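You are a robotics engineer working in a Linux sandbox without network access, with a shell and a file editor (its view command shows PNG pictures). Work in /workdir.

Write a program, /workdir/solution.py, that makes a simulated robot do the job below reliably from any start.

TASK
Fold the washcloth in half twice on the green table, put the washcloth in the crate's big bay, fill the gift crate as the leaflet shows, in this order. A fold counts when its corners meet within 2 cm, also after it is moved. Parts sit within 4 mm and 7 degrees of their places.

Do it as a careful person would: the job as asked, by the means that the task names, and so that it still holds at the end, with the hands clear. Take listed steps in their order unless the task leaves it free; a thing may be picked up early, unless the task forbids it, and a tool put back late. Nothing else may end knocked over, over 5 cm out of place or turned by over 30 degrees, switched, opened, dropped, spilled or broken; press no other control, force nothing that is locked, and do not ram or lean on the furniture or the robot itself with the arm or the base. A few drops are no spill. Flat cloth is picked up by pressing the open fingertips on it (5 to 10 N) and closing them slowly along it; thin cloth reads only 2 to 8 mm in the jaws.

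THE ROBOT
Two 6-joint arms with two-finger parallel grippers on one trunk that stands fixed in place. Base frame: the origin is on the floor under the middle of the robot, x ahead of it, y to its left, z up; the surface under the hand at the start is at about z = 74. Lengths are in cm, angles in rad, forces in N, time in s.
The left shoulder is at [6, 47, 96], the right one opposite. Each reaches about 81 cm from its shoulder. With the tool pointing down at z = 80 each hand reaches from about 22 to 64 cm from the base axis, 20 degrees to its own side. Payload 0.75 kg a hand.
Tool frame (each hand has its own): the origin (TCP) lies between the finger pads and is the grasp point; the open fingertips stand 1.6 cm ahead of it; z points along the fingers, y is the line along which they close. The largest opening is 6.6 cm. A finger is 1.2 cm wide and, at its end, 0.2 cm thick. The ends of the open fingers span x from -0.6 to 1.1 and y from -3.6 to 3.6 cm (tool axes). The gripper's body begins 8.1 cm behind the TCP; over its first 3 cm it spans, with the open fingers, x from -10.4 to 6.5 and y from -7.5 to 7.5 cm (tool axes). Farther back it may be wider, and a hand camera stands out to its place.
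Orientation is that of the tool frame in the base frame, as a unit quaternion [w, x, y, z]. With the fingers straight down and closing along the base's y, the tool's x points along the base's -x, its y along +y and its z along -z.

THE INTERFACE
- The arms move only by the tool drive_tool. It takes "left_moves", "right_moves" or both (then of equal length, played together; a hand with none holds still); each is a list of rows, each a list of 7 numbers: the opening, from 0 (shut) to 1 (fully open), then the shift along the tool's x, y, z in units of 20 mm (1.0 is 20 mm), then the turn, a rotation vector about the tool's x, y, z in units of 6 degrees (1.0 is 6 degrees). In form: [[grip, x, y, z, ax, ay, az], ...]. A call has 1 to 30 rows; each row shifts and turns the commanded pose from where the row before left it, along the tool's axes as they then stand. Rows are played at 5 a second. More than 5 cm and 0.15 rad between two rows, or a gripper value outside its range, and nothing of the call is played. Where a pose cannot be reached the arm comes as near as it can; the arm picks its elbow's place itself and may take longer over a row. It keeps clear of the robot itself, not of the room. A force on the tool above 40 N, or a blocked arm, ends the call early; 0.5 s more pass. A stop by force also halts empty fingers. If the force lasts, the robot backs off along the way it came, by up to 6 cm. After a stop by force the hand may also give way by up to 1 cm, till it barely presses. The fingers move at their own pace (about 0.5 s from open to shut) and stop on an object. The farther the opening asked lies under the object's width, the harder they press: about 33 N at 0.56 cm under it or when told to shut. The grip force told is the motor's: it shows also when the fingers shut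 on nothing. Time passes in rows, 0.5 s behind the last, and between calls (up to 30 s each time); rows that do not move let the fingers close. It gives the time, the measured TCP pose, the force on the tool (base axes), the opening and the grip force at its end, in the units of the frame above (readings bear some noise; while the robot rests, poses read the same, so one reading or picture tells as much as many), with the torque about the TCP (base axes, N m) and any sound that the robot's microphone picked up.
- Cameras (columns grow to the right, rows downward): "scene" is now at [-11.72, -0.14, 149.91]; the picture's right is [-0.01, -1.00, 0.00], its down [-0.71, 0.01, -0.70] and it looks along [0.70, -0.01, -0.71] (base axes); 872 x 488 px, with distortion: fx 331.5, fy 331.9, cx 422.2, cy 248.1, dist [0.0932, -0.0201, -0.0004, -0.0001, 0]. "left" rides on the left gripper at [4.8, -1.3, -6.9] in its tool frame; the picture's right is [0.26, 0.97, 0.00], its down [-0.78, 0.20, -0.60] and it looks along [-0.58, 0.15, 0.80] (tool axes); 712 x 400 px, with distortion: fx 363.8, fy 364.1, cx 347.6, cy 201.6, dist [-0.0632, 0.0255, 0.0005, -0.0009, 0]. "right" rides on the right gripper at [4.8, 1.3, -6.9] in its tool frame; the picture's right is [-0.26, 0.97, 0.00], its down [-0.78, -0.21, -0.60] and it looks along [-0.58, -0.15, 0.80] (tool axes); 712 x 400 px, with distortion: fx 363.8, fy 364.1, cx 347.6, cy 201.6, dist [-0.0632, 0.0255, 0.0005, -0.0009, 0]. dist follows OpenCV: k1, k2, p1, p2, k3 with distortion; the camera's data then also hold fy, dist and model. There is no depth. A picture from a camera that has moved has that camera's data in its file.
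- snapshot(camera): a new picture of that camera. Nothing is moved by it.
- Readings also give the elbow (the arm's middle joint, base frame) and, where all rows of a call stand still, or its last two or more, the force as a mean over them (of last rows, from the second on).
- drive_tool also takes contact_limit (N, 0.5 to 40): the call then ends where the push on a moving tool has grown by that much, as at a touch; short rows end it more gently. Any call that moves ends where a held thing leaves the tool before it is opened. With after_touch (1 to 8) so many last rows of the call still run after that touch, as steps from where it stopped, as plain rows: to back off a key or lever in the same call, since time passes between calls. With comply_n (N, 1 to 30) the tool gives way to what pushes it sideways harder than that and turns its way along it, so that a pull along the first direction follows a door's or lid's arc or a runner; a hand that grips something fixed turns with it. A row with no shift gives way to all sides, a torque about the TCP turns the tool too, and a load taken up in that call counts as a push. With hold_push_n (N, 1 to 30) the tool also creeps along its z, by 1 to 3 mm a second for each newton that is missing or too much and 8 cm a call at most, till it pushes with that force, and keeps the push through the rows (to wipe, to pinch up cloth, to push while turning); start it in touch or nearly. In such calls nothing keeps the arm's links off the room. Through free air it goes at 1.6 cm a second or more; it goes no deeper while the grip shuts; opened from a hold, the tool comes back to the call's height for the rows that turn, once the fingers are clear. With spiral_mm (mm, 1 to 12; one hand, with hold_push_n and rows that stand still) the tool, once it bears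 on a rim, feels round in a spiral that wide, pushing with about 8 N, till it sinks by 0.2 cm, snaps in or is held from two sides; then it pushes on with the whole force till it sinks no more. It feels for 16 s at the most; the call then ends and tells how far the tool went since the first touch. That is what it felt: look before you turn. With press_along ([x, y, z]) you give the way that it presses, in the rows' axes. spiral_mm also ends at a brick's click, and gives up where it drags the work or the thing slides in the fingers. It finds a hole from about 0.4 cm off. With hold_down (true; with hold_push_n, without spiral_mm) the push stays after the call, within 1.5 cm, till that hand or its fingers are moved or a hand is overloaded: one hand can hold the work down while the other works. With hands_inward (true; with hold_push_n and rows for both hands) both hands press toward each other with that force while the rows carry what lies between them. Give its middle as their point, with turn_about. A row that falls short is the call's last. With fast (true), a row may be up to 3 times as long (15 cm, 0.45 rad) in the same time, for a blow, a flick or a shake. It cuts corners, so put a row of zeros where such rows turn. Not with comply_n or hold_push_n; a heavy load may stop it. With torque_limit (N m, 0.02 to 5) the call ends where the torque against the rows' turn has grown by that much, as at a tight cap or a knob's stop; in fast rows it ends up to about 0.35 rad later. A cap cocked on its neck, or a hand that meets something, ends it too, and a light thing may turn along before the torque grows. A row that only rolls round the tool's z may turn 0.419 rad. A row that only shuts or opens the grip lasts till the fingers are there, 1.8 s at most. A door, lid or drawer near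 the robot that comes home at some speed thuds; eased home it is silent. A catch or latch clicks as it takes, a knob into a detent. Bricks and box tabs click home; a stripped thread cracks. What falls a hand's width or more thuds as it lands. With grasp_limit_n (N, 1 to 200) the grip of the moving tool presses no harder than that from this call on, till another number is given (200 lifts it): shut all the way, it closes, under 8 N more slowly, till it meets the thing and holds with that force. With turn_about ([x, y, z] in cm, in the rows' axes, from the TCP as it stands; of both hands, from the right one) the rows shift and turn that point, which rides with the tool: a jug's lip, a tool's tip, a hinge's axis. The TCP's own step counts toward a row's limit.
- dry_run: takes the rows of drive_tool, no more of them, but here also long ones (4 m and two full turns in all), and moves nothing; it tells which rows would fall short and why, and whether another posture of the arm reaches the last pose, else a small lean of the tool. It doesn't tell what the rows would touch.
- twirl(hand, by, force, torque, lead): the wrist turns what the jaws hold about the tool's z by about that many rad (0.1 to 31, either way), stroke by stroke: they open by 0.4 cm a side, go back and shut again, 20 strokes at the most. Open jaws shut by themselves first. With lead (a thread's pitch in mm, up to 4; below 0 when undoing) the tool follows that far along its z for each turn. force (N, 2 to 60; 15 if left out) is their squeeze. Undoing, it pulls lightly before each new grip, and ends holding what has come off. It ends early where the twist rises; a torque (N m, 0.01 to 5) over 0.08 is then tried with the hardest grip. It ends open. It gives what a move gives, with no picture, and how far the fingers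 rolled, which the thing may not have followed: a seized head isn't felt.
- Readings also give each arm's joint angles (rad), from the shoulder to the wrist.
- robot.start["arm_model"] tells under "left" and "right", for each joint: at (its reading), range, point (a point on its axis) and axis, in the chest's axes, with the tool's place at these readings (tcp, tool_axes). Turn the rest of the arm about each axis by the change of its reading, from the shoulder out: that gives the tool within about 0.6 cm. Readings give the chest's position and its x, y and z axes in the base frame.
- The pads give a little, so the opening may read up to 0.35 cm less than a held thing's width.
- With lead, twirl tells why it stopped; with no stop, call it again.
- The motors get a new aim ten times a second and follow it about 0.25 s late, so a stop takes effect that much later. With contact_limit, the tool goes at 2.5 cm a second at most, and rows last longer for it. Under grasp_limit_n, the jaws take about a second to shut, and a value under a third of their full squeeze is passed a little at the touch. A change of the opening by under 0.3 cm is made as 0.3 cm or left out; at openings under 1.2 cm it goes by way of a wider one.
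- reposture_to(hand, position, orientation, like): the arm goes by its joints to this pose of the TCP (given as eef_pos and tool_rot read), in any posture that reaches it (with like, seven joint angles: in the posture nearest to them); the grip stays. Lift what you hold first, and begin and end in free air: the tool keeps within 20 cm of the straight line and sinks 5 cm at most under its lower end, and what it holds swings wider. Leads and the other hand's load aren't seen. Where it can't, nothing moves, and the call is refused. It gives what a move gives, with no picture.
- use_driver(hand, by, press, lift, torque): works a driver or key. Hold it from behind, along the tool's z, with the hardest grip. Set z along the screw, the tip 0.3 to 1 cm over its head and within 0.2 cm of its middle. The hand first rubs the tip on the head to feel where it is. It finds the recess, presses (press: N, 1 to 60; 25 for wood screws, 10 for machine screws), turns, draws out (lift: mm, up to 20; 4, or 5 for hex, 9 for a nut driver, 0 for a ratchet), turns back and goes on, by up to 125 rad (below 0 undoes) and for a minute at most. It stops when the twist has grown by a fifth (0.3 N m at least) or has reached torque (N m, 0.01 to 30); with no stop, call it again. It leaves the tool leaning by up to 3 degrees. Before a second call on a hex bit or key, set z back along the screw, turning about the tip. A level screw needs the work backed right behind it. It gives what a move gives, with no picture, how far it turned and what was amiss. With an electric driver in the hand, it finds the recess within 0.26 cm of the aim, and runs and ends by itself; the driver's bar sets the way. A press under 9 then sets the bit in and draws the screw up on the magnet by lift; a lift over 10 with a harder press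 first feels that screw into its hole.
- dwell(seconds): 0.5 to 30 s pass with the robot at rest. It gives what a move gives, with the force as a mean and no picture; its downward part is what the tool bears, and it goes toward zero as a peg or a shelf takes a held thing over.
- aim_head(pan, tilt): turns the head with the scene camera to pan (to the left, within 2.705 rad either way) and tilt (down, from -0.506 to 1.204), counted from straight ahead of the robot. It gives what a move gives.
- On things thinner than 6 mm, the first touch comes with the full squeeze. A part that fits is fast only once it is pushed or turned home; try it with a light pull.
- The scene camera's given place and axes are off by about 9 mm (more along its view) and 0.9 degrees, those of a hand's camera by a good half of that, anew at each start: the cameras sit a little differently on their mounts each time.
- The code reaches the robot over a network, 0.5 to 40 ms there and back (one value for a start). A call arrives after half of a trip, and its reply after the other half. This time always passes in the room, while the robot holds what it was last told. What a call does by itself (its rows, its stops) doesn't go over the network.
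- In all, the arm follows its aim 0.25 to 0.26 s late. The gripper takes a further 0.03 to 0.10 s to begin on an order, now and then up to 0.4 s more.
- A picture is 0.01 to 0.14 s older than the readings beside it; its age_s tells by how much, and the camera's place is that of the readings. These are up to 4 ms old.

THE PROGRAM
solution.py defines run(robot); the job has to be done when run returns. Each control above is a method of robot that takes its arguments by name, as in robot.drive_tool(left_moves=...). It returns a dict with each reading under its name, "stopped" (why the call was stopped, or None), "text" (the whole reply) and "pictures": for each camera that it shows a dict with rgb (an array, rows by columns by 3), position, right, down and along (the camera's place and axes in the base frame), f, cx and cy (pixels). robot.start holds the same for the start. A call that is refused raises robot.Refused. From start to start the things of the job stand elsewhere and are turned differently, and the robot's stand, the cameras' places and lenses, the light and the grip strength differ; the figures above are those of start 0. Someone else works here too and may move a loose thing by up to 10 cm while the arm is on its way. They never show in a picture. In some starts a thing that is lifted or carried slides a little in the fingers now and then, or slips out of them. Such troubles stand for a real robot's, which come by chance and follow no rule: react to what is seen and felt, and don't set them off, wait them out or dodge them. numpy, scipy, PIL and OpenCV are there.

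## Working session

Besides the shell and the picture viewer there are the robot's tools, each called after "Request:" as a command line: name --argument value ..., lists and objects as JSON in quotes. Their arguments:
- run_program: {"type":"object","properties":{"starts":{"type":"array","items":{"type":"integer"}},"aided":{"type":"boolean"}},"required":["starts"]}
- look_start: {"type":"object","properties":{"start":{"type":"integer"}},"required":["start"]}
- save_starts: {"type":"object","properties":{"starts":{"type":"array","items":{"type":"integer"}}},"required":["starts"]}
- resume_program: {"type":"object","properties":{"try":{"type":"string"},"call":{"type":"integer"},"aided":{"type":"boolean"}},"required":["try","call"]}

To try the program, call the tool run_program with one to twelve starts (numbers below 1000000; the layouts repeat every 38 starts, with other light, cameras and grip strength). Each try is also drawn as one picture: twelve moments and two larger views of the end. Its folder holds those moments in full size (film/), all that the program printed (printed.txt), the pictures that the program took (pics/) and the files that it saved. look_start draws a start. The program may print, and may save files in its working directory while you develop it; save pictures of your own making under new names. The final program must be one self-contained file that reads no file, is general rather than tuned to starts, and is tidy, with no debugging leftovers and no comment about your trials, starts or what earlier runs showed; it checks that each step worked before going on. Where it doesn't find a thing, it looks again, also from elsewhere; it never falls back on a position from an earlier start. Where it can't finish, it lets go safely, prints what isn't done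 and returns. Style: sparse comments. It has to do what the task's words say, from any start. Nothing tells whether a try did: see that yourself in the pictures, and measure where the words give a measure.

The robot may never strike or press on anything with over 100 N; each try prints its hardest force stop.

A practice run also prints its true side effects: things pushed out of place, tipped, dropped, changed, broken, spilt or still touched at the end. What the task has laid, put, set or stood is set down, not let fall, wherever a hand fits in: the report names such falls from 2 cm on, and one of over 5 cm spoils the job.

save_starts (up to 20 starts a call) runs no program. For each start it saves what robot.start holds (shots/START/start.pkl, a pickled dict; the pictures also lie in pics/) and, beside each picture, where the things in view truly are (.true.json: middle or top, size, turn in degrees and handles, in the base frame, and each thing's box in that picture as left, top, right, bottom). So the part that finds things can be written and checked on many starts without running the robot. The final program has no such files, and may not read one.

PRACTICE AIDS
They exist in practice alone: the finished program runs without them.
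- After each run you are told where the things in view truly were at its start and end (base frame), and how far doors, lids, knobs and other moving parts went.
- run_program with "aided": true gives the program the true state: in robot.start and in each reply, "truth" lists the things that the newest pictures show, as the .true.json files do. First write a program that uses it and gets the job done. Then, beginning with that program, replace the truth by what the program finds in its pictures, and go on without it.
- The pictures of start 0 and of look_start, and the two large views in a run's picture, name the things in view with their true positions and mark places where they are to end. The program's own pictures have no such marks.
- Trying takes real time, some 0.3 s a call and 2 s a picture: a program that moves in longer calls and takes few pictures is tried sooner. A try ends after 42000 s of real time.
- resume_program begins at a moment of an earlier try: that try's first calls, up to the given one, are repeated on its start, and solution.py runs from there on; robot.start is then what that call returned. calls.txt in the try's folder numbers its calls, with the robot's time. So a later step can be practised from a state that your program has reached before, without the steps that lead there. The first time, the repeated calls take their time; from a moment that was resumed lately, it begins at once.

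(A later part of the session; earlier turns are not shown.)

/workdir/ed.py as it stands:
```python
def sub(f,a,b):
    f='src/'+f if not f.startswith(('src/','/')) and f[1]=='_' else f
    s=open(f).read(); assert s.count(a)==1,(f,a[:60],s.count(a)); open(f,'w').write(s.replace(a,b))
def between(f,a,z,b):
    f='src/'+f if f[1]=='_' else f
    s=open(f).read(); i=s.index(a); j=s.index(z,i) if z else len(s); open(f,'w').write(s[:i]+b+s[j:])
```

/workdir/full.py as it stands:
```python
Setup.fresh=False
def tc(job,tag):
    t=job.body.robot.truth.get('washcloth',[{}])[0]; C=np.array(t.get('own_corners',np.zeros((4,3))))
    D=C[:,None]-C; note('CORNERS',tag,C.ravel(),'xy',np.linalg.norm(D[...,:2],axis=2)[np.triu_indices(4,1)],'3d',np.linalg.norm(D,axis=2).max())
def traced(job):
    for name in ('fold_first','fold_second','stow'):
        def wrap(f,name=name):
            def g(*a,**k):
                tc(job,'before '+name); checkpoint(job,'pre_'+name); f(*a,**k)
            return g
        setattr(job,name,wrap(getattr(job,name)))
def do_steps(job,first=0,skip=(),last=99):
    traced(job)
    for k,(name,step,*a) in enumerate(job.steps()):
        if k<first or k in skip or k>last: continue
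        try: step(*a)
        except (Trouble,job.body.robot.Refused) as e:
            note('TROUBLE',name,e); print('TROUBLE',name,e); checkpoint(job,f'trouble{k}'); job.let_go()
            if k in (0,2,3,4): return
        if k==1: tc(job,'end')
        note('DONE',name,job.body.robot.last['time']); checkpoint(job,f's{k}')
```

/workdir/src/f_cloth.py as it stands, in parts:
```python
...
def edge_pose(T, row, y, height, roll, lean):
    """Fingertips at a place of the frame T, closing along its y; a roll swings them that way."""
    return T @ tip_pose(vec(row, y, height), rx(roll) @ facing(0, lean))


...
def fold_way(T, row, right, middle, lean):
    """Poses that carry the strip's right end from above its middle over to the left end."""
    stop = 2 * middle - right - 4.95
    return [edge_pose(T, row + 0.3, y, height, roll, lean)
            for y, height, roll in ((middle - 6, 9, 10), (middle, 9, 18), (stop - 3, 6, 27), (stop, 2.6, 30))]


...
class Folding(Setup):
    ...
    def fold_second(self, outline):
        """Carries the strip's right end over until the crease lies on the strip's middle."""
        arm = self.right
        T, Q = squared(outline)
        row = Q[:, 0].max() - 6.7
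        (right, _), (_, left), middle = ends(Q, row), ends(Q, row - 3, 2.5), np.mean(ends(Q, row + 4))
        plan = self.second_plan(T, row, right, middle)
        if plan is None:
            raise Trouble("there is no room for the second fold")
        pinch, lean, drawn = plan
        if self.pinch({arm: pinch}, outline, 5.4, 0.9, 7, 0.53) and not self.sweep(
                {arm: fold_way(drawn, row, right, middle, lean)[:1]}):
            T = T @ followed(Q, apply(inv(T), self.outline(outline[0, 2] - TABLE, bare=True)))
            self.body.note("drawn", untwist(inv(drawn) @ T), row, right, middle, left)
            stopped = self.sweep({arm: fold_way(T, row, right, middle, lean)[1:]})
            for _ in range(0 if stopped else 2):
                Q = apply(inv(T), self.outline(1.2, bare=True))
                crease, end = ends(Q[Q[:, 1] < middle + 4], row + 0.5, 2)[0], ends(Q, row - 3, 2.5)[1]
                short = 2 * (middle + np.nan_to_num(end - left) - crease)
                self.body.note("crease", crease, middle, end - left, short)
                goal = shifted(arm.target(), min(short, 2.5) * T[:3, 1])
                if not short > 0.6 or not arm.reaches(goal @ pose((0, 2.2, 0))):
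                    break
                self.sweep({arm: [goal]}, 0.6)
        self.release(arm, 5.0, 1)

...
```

```bash
cd /workdir && python3 - <<'E'
from ed import *
f='src/f_cloth.py'
sub(f,"stop = 2 * middle - right - 4.95","stop = 2 * middle - right - 4.65")
sub(f,"edge_pose(T, row + 0.3, y, height, roll, lean)","edge_pose(T, row + 0.7, y, height, roll, lean)")
sub(f,"short = 2 * (middle + np.nan_to_num(end - left) - crease)","short = 2 * (middle + np.nan_to_num(end - left) - crease) + 0.2")
sub(f,"if not short > 0.6 or","if not short > 0.5 or")
E
cat src/g_plates.py; ./build.sh spy.py kit.py full.py m25.py
```

```text
from src.f_cloth import *


# The dividers and the card

# Pairs of grips, the left hand's and the right hand's: place along the plate, height, lean
GRIPS = {kind: [[pose((x, 0, z), facing(180, lean)) for x, z, lean in pair] for pair in pairs] for kind, *pairs in (
    ("long", ((-7.9, 3.5, -40), (0.9, 3.9, 12))),
    ("short", ((-5.0, 3.5, -40), (3.3, 3.9, 12)), ((-1.6, 3.8, -40), (3.3, 3.9, 26))),
    ("card", ((-2.2, 3.3, -45), (1.6, 5.4, 20))))}
SEATS = (pose((0, -10.1, 0.6), rz(180)), pose((3.25, -10.1, 0.6), rz(-90)), pose((-3.25, -10.1, 0.6), rz(-90)),
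         pose((-10.35, 6.03, 1.2), rz(-90)))
MEETING = pose((34, 0, 80), rz(-90))
SHAPES = {kind: Shape(boxes, step=0.25) for kind, boxes in PLATES.items()}
CLAMPED = (0.2, 0.05, 0.25, 0.008, 0.02, 0.008)
SEATED = (0.15, 0.1, 0.3, 0.01, 0.02, 0.005)


def clamped(grip):
    """A plate's pose in the hand once the pads have squared it."""
    R = rexp(np.cross(grip[:3, 1], Y * np.sign(grip[1, 1]))) @ grip[:3, :3]
    return pose(grip[:3, 3] * (1, 0, 1), R)


def entry(kind):
    """Poses of a plate relative to its seat: one corner goes in first and bears on that end of the slot.
    The card is also pressed flat against the crate's wall."""
    if kind == "card":
        end, steps = -1, ((-0.6, -0.45, 4.8, 12, 3), (-0.6, -0.45, 3.4, 12, 3), (-0.6, 0.3, 3.4, 12, 3),
                          (-0.6, 0.3, 2.2, 12, 3), (0.3, 0.3, 2.2, 12, 3), (0.55, 0.35, 2.2, 2, 2),
                          (0.5, 0.3, 1.7, -1.5, 1), (0.05, 0.08, 1.2, 0, 0), (0, 0.03, 0.45, 0, 0))
    else:
        tilt = 6 if kind == "long" else 9
        end, steps = 1, ((-0.25, 0, 5.8, tilt, 0), (-0.25, 0, 3.9, tilt, 0), (0.15, 0, 3.8, tilt, 0),
                         (0.22, 0, 3.8, 0, 0), (0, 0, 3.3, 0, 0), (0, 0, -0.1, 0, 0))
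    half = PLATES[kind][0][1]
    return [pose((end * (half + x), y, z), rx(roll) @ ry(end * tilt)) @ pose(-end * half * X)
            for x, y, z, tilt, roll in steps]


class Fitting(Folding):
    def holds_plate(self, arm, kind):
        return -0.17 < arm.width - 2 * PLATES[kind][0][3] < 0.15

    def rack_grips(self, index):
        """The plate's frame in the rack, taken from either end, and the pair of grips that the left hand has room for."""
        world, (kind, slot) = self.world, SLOTS[index]
        world.shapes["rack"] = rack_shape(SLOTS[index + 1:])
        found = [(frame, pair) for least in (0.5, 0.25) for pair in GRIPS[kind] for frame in (slot, slot @ pose(R=rz(180)))
                 for T in [world.place("rack") @ frame @ pair[0]]
                 if self.fits(self.left, [T, T @ pose(-2.5 * Z), T @ pose(-5.5 * Z), shifted(T, 3 * Z)], 2.4, least=least)]
        world.shapes["rack"] = rack_shape(SLOTS[index:])
        if not found:
            raise Trouble("the rack is out of reach")
        return found[0]

    def sees_rack(self):
        """Plates may lean in their slots; then the bare rack is matched."""
        world = self.world
        view, full = world.look(self.left), world.shapes["rack"]
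        if world.observe(view, "rack", 0.65):
            return True
        world.shapes["rack"] = rack_shape(())
        found = world.observe(view, "rack")
        world.shapes["rack"] = full
        return found

    def draw_plate(self, index):
        """The left hand takes a plate out of the rack. Gives the grip that this leaves for the right hand."""
        body, world, arm = self.body, self.world, self.left
        kind = SLOTS[index][0]
        for _ in range(5):
            frame, (grip, other) = self.rack_grips(index)
            arm.opening, planned = 4.5, world.place("rack") @ frame @ grip
            self.travel({arm: planned @ pose(-5.5 * Z)})
            if not self.sees_rack():
                self.survey()
                continue
            T = world.place("rack") @ frame @ grip
            if np.linalg.norm((T - planned)[:3, 3]) > 1:
                continue
            arm.opening = 2.2
            stopped = body.go(arm, T @ pose(-3 * Z), T, step=1.0)
            if not stopped:
                body.settle({arm: T}, 0.15, 2)
                if np.linalg.norm((T - arm.tool())[:3, 3]) < 0.6:
                    break
            self.back_off(arm, 2.4)
        else:
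            raise Trouble("the hand does not get to the plate in the rack")
        body.grip(arm, 0, 3)
        body.note("left grip", frame[0, 0], grip[0, 3], untwist(inv(T) @ arm.tool()), arm.width)
        world.hold(arm, SHAPES[kind], clamped(inv(arm.tool()) @ T @ inv(grip)), CLAMPED)
        world.shapes["rack"] = rack_shape(SLOTS[index + 1:])
        world.loosen("rack", 0.05)
        out = arm.line(shifted(T, 1.5 * Z), step=0.5)
        if self.holds_plate(arm, kind):
            body.play({arm: out + arm.line(shifted(T, 5 * Z), start=out[-1], step=2.0)})
        body.note("drawn", arm.width, self.truth())
        return other

    def hand_over(self, kind, grip):
        body, world, left, right = self.body, self.world, self.left, self.right
        meeting = MEETING @ pose(-grip[0, 3] * X)
        for _ in range(3):
            right.opening = 4.5
            self.travel({left: meeting @ inv(world.in_hand()), right: meeting @ grip @ pose(-6 * Z)}, last=right)
            if not any([world.observe(world.look(arm), "held", 0.45) for arm in (None, right)]):
                return False
            if self.plate_off(meeting) > 1.5:
                continue
            T, right.opening = world.place("held") @ grip, 2.2
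            stopped = body.go(right, T @ pose(-3 * Z), T, step=1.0)
            if not stopped:
                body.settle({right: T}, 0.15, 2)
                body.grip(right, 0, 3)
            body.note("right grip", stopped, untwist(inv(T) @ right.tool()), right.width, self.truth())
            if self.holds_plate(right, kind):
                world.hold(right, SHAPES[kind], clamped(inv(right.tool()) @ world.place("held")), CLAMPED)
                self.back_off(left, 2.4)
                return True
            self.back_off(right, 2.4)
        return False

    def back_off(self, arm, opening):
        away = arm.line(arm.target() @ pose(-7 * Z), step=1.8)
        self.body.play({arm: [arm.aim] * 2 + away}, {arm: [opening]})

    def plate_off(self, T):
        """How far the held or standing plate is from a pose, at the worst of its points."""
        P = self.world.shapes["held"].P
        return np.linalg.norm(apply(inv(T) @ self.world.place("held"), P) - P, axis=1).max()

    def watch(self, names, *views):
        """Takes in what pictures show of things. Tells whether all were found."""
        return np.any([[self.world.observe(view, name, 0.45) for name in names] for view in views], 0).all()

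    def gauge_card(self):
        """The hand that holds the card sees only its edge, so the other one looks at its face."""
        world, ((grip_left, grip_right),) = self.world, GRIPS["card"]
        middle = MEETING @ pose((-1.6, 0, 2.8))
        self.left.opening = OPEN
        self.travel({self.left: vantage(self.left, middle[:3, 3], (MEETING @ grip_left)[:3, :3], 18),
                     self.right: middle @ pose(R=rx(40)) @ pose(-2.8 * Z) @ grip_right}, last=self.left)
        world.loosen("held", 0.7)
        world.observe(world.look(self.left), "held")
        self.body.note("gauged", self.truth())

    def enter(self, kind, way):
        """Tells whether the hand got to the end of the way."""
        body, arm = self.body, self.right
        body.go(arm, way[0], step=0.5)
        body.settle({arm: way[0]}, 0.1)
        entered = -2 if kind == "card" else -1
        stopped = body.go(arm, *way[1:entered], step=0.35, turn=0.03)
        if not stopped and kind != "card":
            body.settle({arm: way[-2]}, 0.15, 2)
        body.note("entry", stopped, untwist(inv(way[entered - 1]) @ arm.tool()), arm.force)
        stopped = stopped or body.play({arm: arm.line(*way[entered:], step=0.4)}, contact_limit=18)
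        body.note("entered", stopped, untwist(inv(way[-1]) @ arm.tool()), arm.force, self.truth())
        return np.linalg.norm((way[-1] - arm.tool())[:3, 3]) < 0.65

    def insert(self, kind, seat):
        """Lowers the held plate into its slot. Tells whether it is in."""
        body, world, arm = self.body, self.world, self.right
        names = ("crate",) if kind == "card" else ("crate", "held")

        def poses():
            return [world.place("crate") @ seat @ T @ inv(world.in_hand()) for T in entry(kind)]

        for attempt in range(5):
            if kind == "card":
                self.gauge_card()
            above = shifted(poses()[0], 1.0 * Z)
            self.travel({arm: above, self.left: PARK["left"]})
            view = world.look()
            if not self.holds_plate(arm, kind):
                return False
            if not self.watch(names, view, world.look(arm)):
                world.track(view, "crate")
                continue
            body.note("hover", self.truth())
            way = poses()
            if np.linalg.norm((way[0] - above)[:3, 3]) > 2.5:
                continue
            home = self.enter(kind, way)
            if kind != "card":
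                found = self.watch(names, world.look(), world.look(arm))
                home = self.plate_off(world.place("crate") @ seat) < 0.9 and (found or home or attempt > 1)
                body.note("seat", found, self.plate_off(world.place("crate") @ seat))
            if home:
                return True
            body.go(arm, shifted(arm.target(), (above[2, 3] - arm.target()[2, 3]) * Z), step=0.7)
        raise Trouble(f"the {kind} plate does not go in")

    def stands_in(self, kind, T, *arms):
        """Tells whether the cameras show a plate standing free at a pose."""
        self.world.hold(None, SHAPES[kind], T, SEATED)
        seen = any(self.world.observe(self.world.look(arm), "held", 0.45) for arm in arms)
        self.body.note("stands", seen, self.plate_off(T), self.truth())
        return seen and self.plate_off(T) < 0.6

    def pack_plate(self, index):
        world = self.world
        (kind, slot), seat = SLOTS[index], SEATS[index]
        for _ in range(4):
            try:
                grip = self.draw_plate(index)
                inserted = self.holds_plate(self.left, kind) and self.hand_over(kind, grip) and self.insert(kind, seat)
            except Slip:
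                inserted = False
            if not inserted and world.holder and self.holds_plate(world.holder, kind):
                raise Trouble(f"the {kind} plate does not show in the hand")
            arm = world.holder
            world.drop()
            self.back_off(arm, 1.4)
            if arm is self.right and self.stands_in(kind, world.place("crate") @ seat, arm, None):
                world.drop()
                world.shapes["crate"] = Shape(world.shapes["crate"].boxes + boxes_at(seat, PLATES[kind]))
                return
            self.park()
            if not self.stands_in(kind, world.place("rack") @ slot, None):
                raise Trouble(f"the {kind} plate has fallen")
            world.drop()
        raise Trouble(f"the {kind} plate could not be taken from the rack")
2130 solution.py
```

```bash
cd /workdir && cat src/h_jars.py; sed -n 140,311p src/d_world.py
```

```text
from src.g_plates import *


# The jars and bottles

CELLS = {paint: vec(x, y, 0.6) for paint, (x, y) in zip(JARS, product((6.5, 0, -6.5), (-6.84, -13.36)))}
STANDING = (0.6, 0.6, 0.03, 1e-3, 1e-3, 1e-3)
GRASPED = (0.25, 0.1, 0.3, 0.006, 0.012, 1e-3)
SLIPPED = (0.6, 0.1, 0.8, 0.006, 0.1, 1e-3)
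AJAR = 6.0


def jar_grasps(paint):
    """Poses of the hand in a jar's frame, from upright to leaning; the last hold by the fingertips, to reach far."""
    top = JARS[paint].tubes[0][2]
    return [pose(Z * (top - drop), facing(0, lean)) @ pose((-0.2, 0, -depth)) for leans, drop, depth in
            ((range(0, 43, 6), 1.3 if top > 7 else 1.0, 0.5), (range(45, 64, 3), 1.0, 0.8)) for lean in leans]


def jar_way(T):
    return T, T @ pose(-2 * Z), T @ pose(-7 * Z), shifted(T, 2 * Z), shifted(T, 5.5 * Z)


class Packing(Fitting):
    def roomiest(self, frames, grasp, width, without, spare):
        """Of a jar's frames, each with a cost, the one that leaves the hand most room; and that room."""
        arm, best = self.right, (-9.0, -9.0, None)
        for cost, frame in sorted(frames, key=lambda entry: entry[0]):
            poses = jar_way(frame @ grasp)
            if 1.5 - cost > best[0] and all(arm.reaches(T, spare) for T in poses):
                room = min(1.5, *(self.room(arm, arm.joints(T), width, without, False) for T in poses))
                if room - cost > best[0]:
                    best = room - cost, room, frame
        return best[1:]

    def at_spot(self, spot, grasp, without, spare):
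        frames = [(0.004 * abs(turn), pose(spot, rz(bearing(self.right, spot) + turn))) for turn in range(-90, 91, 15)]
        return self.roomiest(frames, grasp, OPEN, without, spare)

    def at_cell(self, paint, grasp):
        """The fingers have room toward a cell's corners."""
        frames = [(0.002 * abs(turn), self.world.place("crate") @ pose(CELLS[paint], rz(turn)))
                  for turn in (45, -45, 135, -135)]
        return self.roomiest(frames, grasp, AJAR, (paint,), 0.1)

    def takes(self, paint, spot, without=()):
        for grasp in jar_grasps(paint):
            room, frame = self.at_spot(spot, grasp, (paint, *without), 0.03 if grasp[2, 2] < -0.72 else -0.05)
            if room > 0.6:
                yield grasp, frame

    def into_cell(self, paint, spot):
        for grasp, frame in self.takes(paint, spot):
            room, goal = self.at_cell(paint, grasp)
            if room > 0.05:
                return paint, grasp, frame, goal
        return None

    def aside(self, paint, keep_clear=np.zeros((0, 3))):
        """A move to the nearest free spot from which the jar can go into its cell."""
        world, here = self.world, self.world.jars[paint]
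        grasp, frame = next(self.takes(paint, here), (None, None))
        if grasp is None:
            return None
        spots = table_spots(world.front + 6, 68, world.right_end + 6, 5, 3)
        spots = spots[np.linalg.norm((spots - shoulder("right"))[:, :2], axis=1) < 62]
        for spot in spots[np.argsort(np.linalg.norm(spots - here, axis=1))]:
            if JARS[paint].distance(keep_clear - spot).min(initial=9) > 3 and world.clearance(
                    spot + Z * [[2], [6]], 2.6, (paint,), False) > 2.5:
                room, goal = self.at_spot(spot, grasp, (paint,), 0.1)
                if room > 1 and self.into_cell(paint, spot):
                    return paint, grasp, frame, goal
        return None

    def clearing(self, paint, others, keep_clear=np.zeros((0, 3))):
        """A move of one of the jars that keep the hand from this one."""
        arm, jars = self.right, self.world.jars
        others = [other for other in others if other != paint]
        grasp, frame = next(self.takes(paint, jars[paint], others), (None, None))
        if grasp is None or not others:
            return None
        hand = np.vstack([arm.hull(arm.joints(T), OPEN)[0] for T in jar_way(frame @ grasp)])
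        other = min(others, key=lambda other: JARS[other].distance(hand - jars[other]).min())
        keep_clear = np.vstack([keep_clear, hand])
        return self.aside(other, keep_clear) or self.clearing(other, others, keep_clear)

    def next_move(self, paint):
        move = self.into_cell(paint, self.world.jars[paint]) or self.aside(paint) or self.clearing(paint, self.world.jars)
        if move is None:
            raise Trouble(f"the {paint} jar is out of reach")
        return move

    def holds_jar(self, paint):
        return abs(self.right.width - 2 * JARS[paint].tubes[0][0] + 0.15) < 0.45

    def let_jar_go(self, opening):
        arm = self.right
        away = arm.line(arm.target() @ pose(-3.5 * Z), arm.target() @ pose(-7 * Z), step=1.8)
        self.body.play({arm: [arm.aim] * 3 + away}, {arm: [opening] * 6 + [OPEN]})

    def stands_at(self, frame, within):
        """Tells whether the hand's camera shows the jar where the hand is going for it."""
        world = self.world
        return world.observe(world.look(self.right), "held") and np.linalg.norm((world.place("held") - frame)[:2, 3]) < within

    def grab_jar(self, paint, grasp, opening):
        """Closes the hand on the jar that stands before it. Tells whether it holds."""
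        body, world, arm = self.body, self.world, self.right
        frame, arm.opening = world.place("held"), opening
        near = frame @ grasp @ pose(-3.3 * Z)
        body.go(arm, near, step=1.5)
        body.settle({arm: near}, 0.2, 2)
        if self.stands_at(frame, 0.6):
            T = world.place("held") @ grasp
            stopped = body.go(arm, T, step=0.8)
            body.note("at jar", stopped, untwist(inv(T) @ arm.tool()), arm.force)
            if not stopped and np.linalg.norm((T - arm.tool())[:3, 3]) < 0.9:
                body.settle({arm: T}, 0.3, 1)
                body.grip(arm, 0, 2)
            body.note("jar grip", untwist(inv(T) @ arm.tool()), arm.width)
        if not self.holds_jar(paint):
            self.let_jar_go(opening)
            return False
        world.hold(arm, JARS[paint], clamped(inv(arm.tool()) @ world.place("held")), GRASPED)
        return True

    def stand_jar(self, paint, goal, opening):
        """Lowers the held jar to its goal and lets go. Tells whether it got there."""
        body, world, arm = self.body, self.world, self.right
        T = goal @ inv(world.in_hand())
        stopped = body.play({arm: arm.line(shifted(T, 0.5 * Z), step=0.5)}, contact_limit=18)
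        body.note("low", stopped, untwist(inv(T) @ arm.tool()), arm.force)
        if arm.tool()[2, 3] > T[2, 3] + 2:
            return False
        body.settle({arm: shifted(T, 0.5 * Z)}, 0.12, 3)
        stopped = body.play({arm: arm.line(shifted(T, -0.15 * Z), step=0.25)}, contact_limit=18)
        body.note("down", stopped, untwist(inv(T) @ arm.tool()), arm.force, self.truth())
        world.hold(None, JARS[paint], goal, STANDING)
        self.let_jar_go(opening)
        return True

    def carry_jar(self, paint, goal, height):
        """Takes the held jar to a height over its goal and sees how it sits in the fingers."""
        world, arm = self.world, self.right
        if self.holds_jar(paint):
            self.travel({arm: shifted(goal @ inv(world.in_hand()), height * Z)})
        if not self.holds_jar(paint):
            raise Slip(f"the {paint} jar has slipped")
        view = world.look(arm)
        world.observe(view, "held")
        return view

    def seat_jar(self, paint, seat):
        """Takes the held jar to its cell and stands it there. Tells whether it went in."""
        body, world, arm = self.body, self.world, self.right
        for _ in range(4):
            goal = world.place("crate") @ seat
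            if not world.observe(self.carry_jar(paint, goal, 6.5), "crate", 0.45):
                world.track(world.look(), "crate")
            if np.linalg.norm((world.place("crate") @ seat - goal)[:3, 3]) > 1.5:
                continue
            above = world.place("crate") @ shifted(seat, 5.3 * Z) @ inv(world.in_hand())
            body.go(arm, above, step=0.6)
            body.settle({arm: above}, 0.15, 2)
            body.note("hover", self.truth())
            if self.holds_jar(paint) and self.stand_jar(paint, world.place("crate") @ seat, AJAR):
                return True
            if self.holds_jar(paint):
                body.go(arm, shifted(arm.target(), (above[2, 3] + 1 - arm.target()[2, 3]) * Z), step=0.8)
        return False

    def put_back(self, paint, frame):
        """Stands the jar where it came from; a bottle that has slipped may hang by its cap."""
        body, world, arm = self.body, self.world, self.right
        if arm.width > 1:
            if not self.holds_jar(paint):
                world.hold(arm, JARS[paint], inv(arm.tool()) @ shifted(world.place("held"), -3.5 * Z), SLIPPED)
                world.observe(world.look(arm), "held")
                body.note("caught", self.truth())
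            if np.linalg.norm((world.place("held") - frame)[:2, 3]) > 2:
                body.go(arm, shifted(arm.target(), 4 * Z), step=1.0)
                self.travel({arm: shifted(frame @ inv(world.in_hand()), 3 * Z)})
            if self.stand_jar(paint, frame, OPEN):
                return
            if arm.width > 1:
                raise Trouble(f"the {paint} jar cannot be set down")
        world.drop()
        body.grip(arm, OPEN)
        body.go(arm, shifted(arm.target(), 4 * Z), step=1.0)

    def centre_jar(self, paint, grasp, seat):
        """Looks at the jar in its cell and sets it again while it is off the middle."""
        world, arm = self.world, self.right
        for again in (True, True, False):
            view = world.look(arm)
            world.observe(view, "crate", 0.45)
            if not world.observe(view, "held") and not world.observe(world.look(), "held"):
                return
            place = (inv(world.place("crate")) @ world.place("held"))[:3, 3]
            miss = np.linalg.norm((place - CELLS[paint])[:2])
            self.body.note("placed", place - CELLS[paint], self.truth())
            if miss < (0.27 if again else 0.4):
                world.packed[paint] = place
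                return
            if again and self.grab_jar(paint, grasp, AJAR):
                self.stand_jar(paint, world.place("crate") @ seat, AJAR)

    def move_jar(self, paint, grasp, frame, goal):
        body, world, arm = self.body, self.world, self.right
        seat, arm.opening = inv(world.place("crate")) @ goal, OPEN
        self.travel({arm: frame @ grasp @ pose(-7 * Z)})
        del world.jars[paint]
        world.hold(None, JARS[paint], frame, STANDING)
        taken = self.stands_at(frame, 1.5) and self.grab_jar(paint, grasp, OPEN)
        spot = vec(*world.place("held")[:2, 3], TABLE)
        try:
            if taken:
                body.go(arm, shifted(arm.target(), 1.5 * Z), shifted(arm.target(), 5 * Z), step=1.0)
                body.note("lifted", arm.width, self.truth())
                if seat[2, 3] < 0.3:
                    self.carry_jar(paint, goal, 3)
                    if self.stand_jar(paint, goal, OPEN):
                        world.jars[paint] = goal[:3, 3]
                        return
                elif self.seat_jar(paint, seat):
                    return self.centre_jar(paint, grasp, seat)
        except Slip:
            pass
        if taken:
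            self.put_back(paint, pose(spot, frame[:3, :3]))
        world.jars[paint] = spot

    def in_cell(self, paint):
        """Looks for a jar in its cell, and centres it if it is there."""
        world, arm = self.world, self.right
        view, grasp = world.look(), jar_grasps(paint)[2]
        goal = self.at_cell(paint, grasp)[1]
        if goal is not None and view.shows(world.camera(view), apply(goal, [Z * JARS[paint].tubes[0][2]]), paint)[0] > 0.5:
            self.travel({arm: goal @ grasp @ pose(-7 * Z)})
            world.hold(None, JARS[paint], goal, STANDING)
            self.centre_jar(paint, grasp, inv(world.place("crate")) @ goal)
            world.drop()
        return paint in world.packed

    def pack_jar(self, paint):
        world = self.world
        for _ in range(10):
            if paint in self.survey():
                if self.in_cell(paint):
                    world.jars.pop(paint, None)
                    return
                if not any(world.find_jar(view, paint) for view in self.other_views()):
                    raise Trouble(f"the {paint} jar was not found standing")
            self.move_jar(*self.next_move(paint))
            world.drop()
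            if paint in world.packed:
                return
        raise Trouble(f"the {paint} jar could not be put in its cell")
        least = min(3.0, (P[:, 2] - radius).min() - TABLE) if floor else 3.0
        for shape, T in self.solids(*without):
            Q = apply(inv(T), P)
            near = np.linalg.norm(Q - shape.middle, axis=1) - radius < shape.radius + least
            if near.any():
                least = min(least, (shape.distance(Q[near]) - radius[near]).min())
        return least

    def place(self, name, x=None):
        x = self.x if x is None else x
        if name == "held":
            return (self.holder.tool(error=x[PARTS[self.holder.name]]) if self.holder else pose()) @ self.in_hand(x)
        x, y, yaw = x[PARTS[name]]
        return pose((x, y, TABLE), rexp(Z * yaw))

    def camera(self, view, x=None):
        x = self.x if x is None else x
        if view.arm:
            return view.arm.tool(error=x[PARTS[view.arm.name]]) @ view.arm.mount
        return view.told @ twist(x[PARTS["scene"]])

    def reset(self, name, value, doubt):
        part = PARTS[name]
        self.x[part] = value
        self.cov[part], self.cov[:, part] = 0, 0
        self.cov[part, part] = np.diag(vec(*doubt) ** 2)

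    def age(self):
        """The play in a joint is forgotten as the joint moves."""
        for arm in self.body.arms:
            i = np.arange(len(self.x))[PARTS[arm.name]][12:]
            keep = np.exp(-arm.travel / 0.12 - arm.travel.max() / 1.0)
            self.x[i] *= keep
            self.cov[i] *= keep[:, None]
            self.cov[:, i] *= keep
            self.cov[i, i] += (1 - keep ** 2) * PLAY ** 2
            arm.travel = np.zeros(6)

    def relation(self, view, name):
        """A thing's pose in the camera as a function of the state, its slopes, and the doubt about it."""
        def seen(x):
            return inv(self.camera(view, x)) @ self.place(name, x)

        H = slopes(lambda d: seen(self.x + d), len(self.x))
        J = slopes(lambda d: twist(d) @ seen(self.x), 6)
        noise = J @ np.diag(vec(0.03, 0.03, 0.06, 0.001, 0.001, 0.001) ** 2) @ J.T
        for _, _, top, _ in self.shapes[name].tubes[:1]:
            tilts = 0.03 * np.array([(0, top, 0, 1, 0, 0), (-top, 0, 0, 0, 1, 0)])
            noise += tilts.T @ tilts
        return seen, H, H @ self.cov @ H.T + noise

    def around(self, name):
        """All that may hide a thing or show behind it."""
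        held = [(self.shapes["held"], self.place("held"))] if self.grip is not None and name != "held" else []
        return self.solids(name) + held

    def match(self, view, name):
        """A thing's pose in a picture, the information on it, the share of its edges found, and the surprise."""
        self.age()
        seen, _, cov = self.relation(view, name)
        reach = 14 if name == "held" and view.arm else 8
        M, info, share = match_shape(view, self.shapes[name], self.place(name), seen(self.x), cov, self.around(name), reach)
        miss = untwist(inv(seen(self.x)) @ M)
        return M, info, share, miss @ np.linalg.solve(cov, miss)

    def loosen(self, name, times):
        """Allows for a thing having been pushed, or having slid in the fingers."""
        if name != "held":
            spread = np.diag((1.5, 1.5, 0.08))
        elif self.holder:
            spread = slopes(lambda d: twist(d) @ self.in_hand(), 6) * (0.6, 0.02, 0.6, 0.004, 0.1, 0.004)
        else:
            spread = np.diag((1.0, 1.0, 0, 0, 0, 0))
        self.cov[PARTS[name], PARTS[name]] += times ** 2 * spread @ spread.T

    def observe(self, view, name, least=0.55):
        """Takes in what a picture shows of the crate, the rack or the held thing. Tells whether it was found."""
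        M, info, share, surprise = self.match(view, name)
        limit = 12 if view.arm or name == "held" else 4
        stages = ((0.3, 0.75), (1, 0.65)) if name != "held" else ((1, 0.75), (3, least))[:2 if self.holder else 1]
        for times, enough in stages:
            if share >= enough and surprise <= limit:
                break
            cov = self.cov.copy()
            self.loosen(name, times)
            wide = self.match(view, name)
            self.body.note("wide", times, share, surprise, wide[2:])
            if wide[2] > max(0.68 if name == "held" else least, share + (0.15 if surprise <= limit else -0.03)):
                M, info, share, surprise = wide
            else:
                self.cov = cov
        self.body.note("observe", name, view.arm and view.arm.name, share, surprise, untwist(inv(self.relation(view, name)[0](self.x)) @ M))
        if share < least:
            return False
        start = self.x.copy()
        for _ in range(3):
            seen, H, cov = self.relation(view, name)
            gain = self.cov @ H.T @ np.linalg.inv(cov)
            self.x[:] = start + gain @ (untwist(inv(seen(self.x)) @ M) + H @ (self.x - start))
        self.cov -= gain @ (cov - np.linalg.inv(info + np.linalg.inv(cov))) @ gain.T
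        self.cov = (self.cov + self.cov.T) / 2
        return True

    def find(self, view, name):
        """Finds the crate or the rack anywhere in a picture."""
        paints, height, size, turn = {"crate": (("wood",), 3.0, (35, 24), np.pi / 2),
                                      "rack": (("wood", "purple"), 1.5, (22, 14), 0)}[name]
        mask = cv2.morphologyEx(view.mask(*paints).astype(np.uint8), cv2.MORPH_CLOSE, np.ones((3, 3)))
        mask = cv2.morphologyEx(mask, cv2.MORPH_OPEN, np.ones((5, 5)))
        before, tries = (self.x.copy(), self.cov.copy()), []
        for outline in blobs(mask, 300)[:4]:
            middle, length, width, yaw = rectangle(on_plane(view, self.camera(view), outline, TABLE + height))
            for half in (0, np.pi) if np.abs(vec(length, width) / size - 1).max() < 0.35 else ():
                value = (*middle, (yaw + turn + half + np.pi) % (2 * np.pi) - np.pi)
                self.reset(name, value, (1.5, 1.5, 0.08))
                tries.append((self.match(view, name)[2], value))
        if tries:
            self.reset(name, max(tries)[1], (1.5, 1.5, 0.08))
            if self.observe(view, name):
                self.found.add(name)
                return True
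        self.x[:], self.cov = before
        return False

    def track(self, view, name):
        """Looks for the crate or the rack where it stood, and then anywhere."""
        return name in self.found and self.observe(view, name, 0.7) or self.find(view, name)

    def find_table(self, view):
        """The green table's near edge and its right end."""
        spots = table_spots(15, 100, -95, 45, 0.5).reshape(280, 170, 3)
        green = view.shows(self.camera(view), spots, "table", "cloth") > 0.5
        self.front = spots[0, np.argmax(green[130:230].mean(0) > 0.5), 0]
        self.right_end = spots[np.argmax(green[:, 30:].mean(1) > 0.4), 0, 1]

    def find_leaflet(self, view):
        """The leaflet is a tent whose white front rises from the table."""
        camera, best = self.camera(view), 0.6
        across = np.linspace(-20, 20, 9)
        probes = (([(0.25, y, 0.7) for y in across], "white", 0.2), ([(-0.9, y, 0) for y in across], "table", 0.25),
                  ([(0.36 * z, y, z) for y in across for z in (4, 10, 20)], "white", 0.35),
                  ([(0.36 * z, y, z) for y in (-21.8, 21.8) for z in (2, 5)], "table", 0.2))
        spots = table_spots(45, 95, -35, 40, 0.7)
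        spots = spots[view.shows(camera, spots + 2 * Z + 0.7 * X, "table") < 0.5]
        for yaw in range(-30, 31, 2) if len(spots) else ():
            score = sum(weight * view.shows(camera, spots[:, None] + np.array(P) @ rz(yaw).T, paint).mean(1)
                        for P, paint, weight in probes)
            if score.max() > best:
                best, self.leaflet = score.max(), pose(spots[score.argmax()], rz(yaw) @ ry(20))

    def find_jar(self, view, paint):
        """Looks for a jar where it stood and then all over the green table, and takes note of where it stands."""
        camera, known = self.camera(view), self.jars.get(paint)
        areas = [table_spots(self.front, 100, self.right_end, 30, 0.5)]
        if known is not None:
            areas.insert(0, table_spots(known[0] - 2, known[0] + 2, known[1] - 2, known[1] + 2, 0.4))
        for spots in areas:
            for shape, T in self.solids(*JARS):
                spots = spots[shape.distance(apply(inv(T), spots + 0.3 * Z)) > 1.5]
            if self.leaflet is not None:
                Q = apply(inv(self.leaflet), spots)
                spots = spots[(Q[:, 0] < 0) | (np.abs(Q[:, 1]) > 22)]
            spot, score = locate_jar(view, camera, paint, spots)
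            self.body.note("jar", paint, spot, score)
            if score > 0.45:
                T, cov = pose(spot), np.diag(vec(0.5, 0.5, 0.1, 1e-3, 1e-3, 1e-3) ** 2)
                M, _, share = match_shape(view, JARS[paint], T, inv(camera) @ T, cov, self.solids(paint))
                self.body.note("fit", (camera @ M)[:3, 3], share)
                if share > 0.72:
                    self.jars[paint] = vec(*(camera @ M)[:2, 3], TABLE)
                    return True
        return False
```

```bash
cd /workdir; ls; wc -l solution.py src/*.py
```

```text
__pycache__
build.sh
build0.sh
cl.py
cl2.py
dev.py
ed.py
full.py
hp.py
kin.py
kit.py
lg.sh
lib0.py
m1.py
m10.py
m11.py
m12.py
m13.py
m14.py
m15.py
m16.py
m17.py
m18.py
m19.py
m2.py
m20.py
m21.py
m22.py
m23.py
m24.py
m25.py
m26.py
m27.py
m28.py
m29.py
m3.py
m30.py
m31.py
m32.py
m33.py
m4.py
m5.py
m6.py
m7.py
m8.py
m9.py
m_cal.py
m_fr.py
mk.sh
off.py
pics
pics.py
pinchlab.py
rect.py
res.sh
runs
sheet.py
shots
solution.py
spy.py
src
start0
t1.py
t10.py
t11.py
t12.py
t13.py
t14.py
t15.py
t16.py
t17.py
t18.py
t19.py
t2.py
t20.py
t21.py
t22.py
t23.py
t24.py
t25.py
t26.py
t27.py
t28.py
t29.py
t3.py
t30.py
t31.py
t32.py
t33.py
t34.py
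t35.py
t36.py
t37.py
t38.py
t39.py
t4.py
t40.py
t41.py
t42.py
t43.py
t44.py
t45.py
t46.py
t47.py
t48.py
t5.py
t6.py
t7.py
t8.py
t9.py
tmp
truth.py
  2130 solution.py
    71 src/a_base.py
   321 src/b_vision.py
   291 src/c_robot.py
   311 src/d_world.py
   181 src/e_setup.py
   327 src/f_cloth.py
   225 src/g_plates.py
   258 src/h_jars.py
    50 src/i_job.py
  4165 total
```

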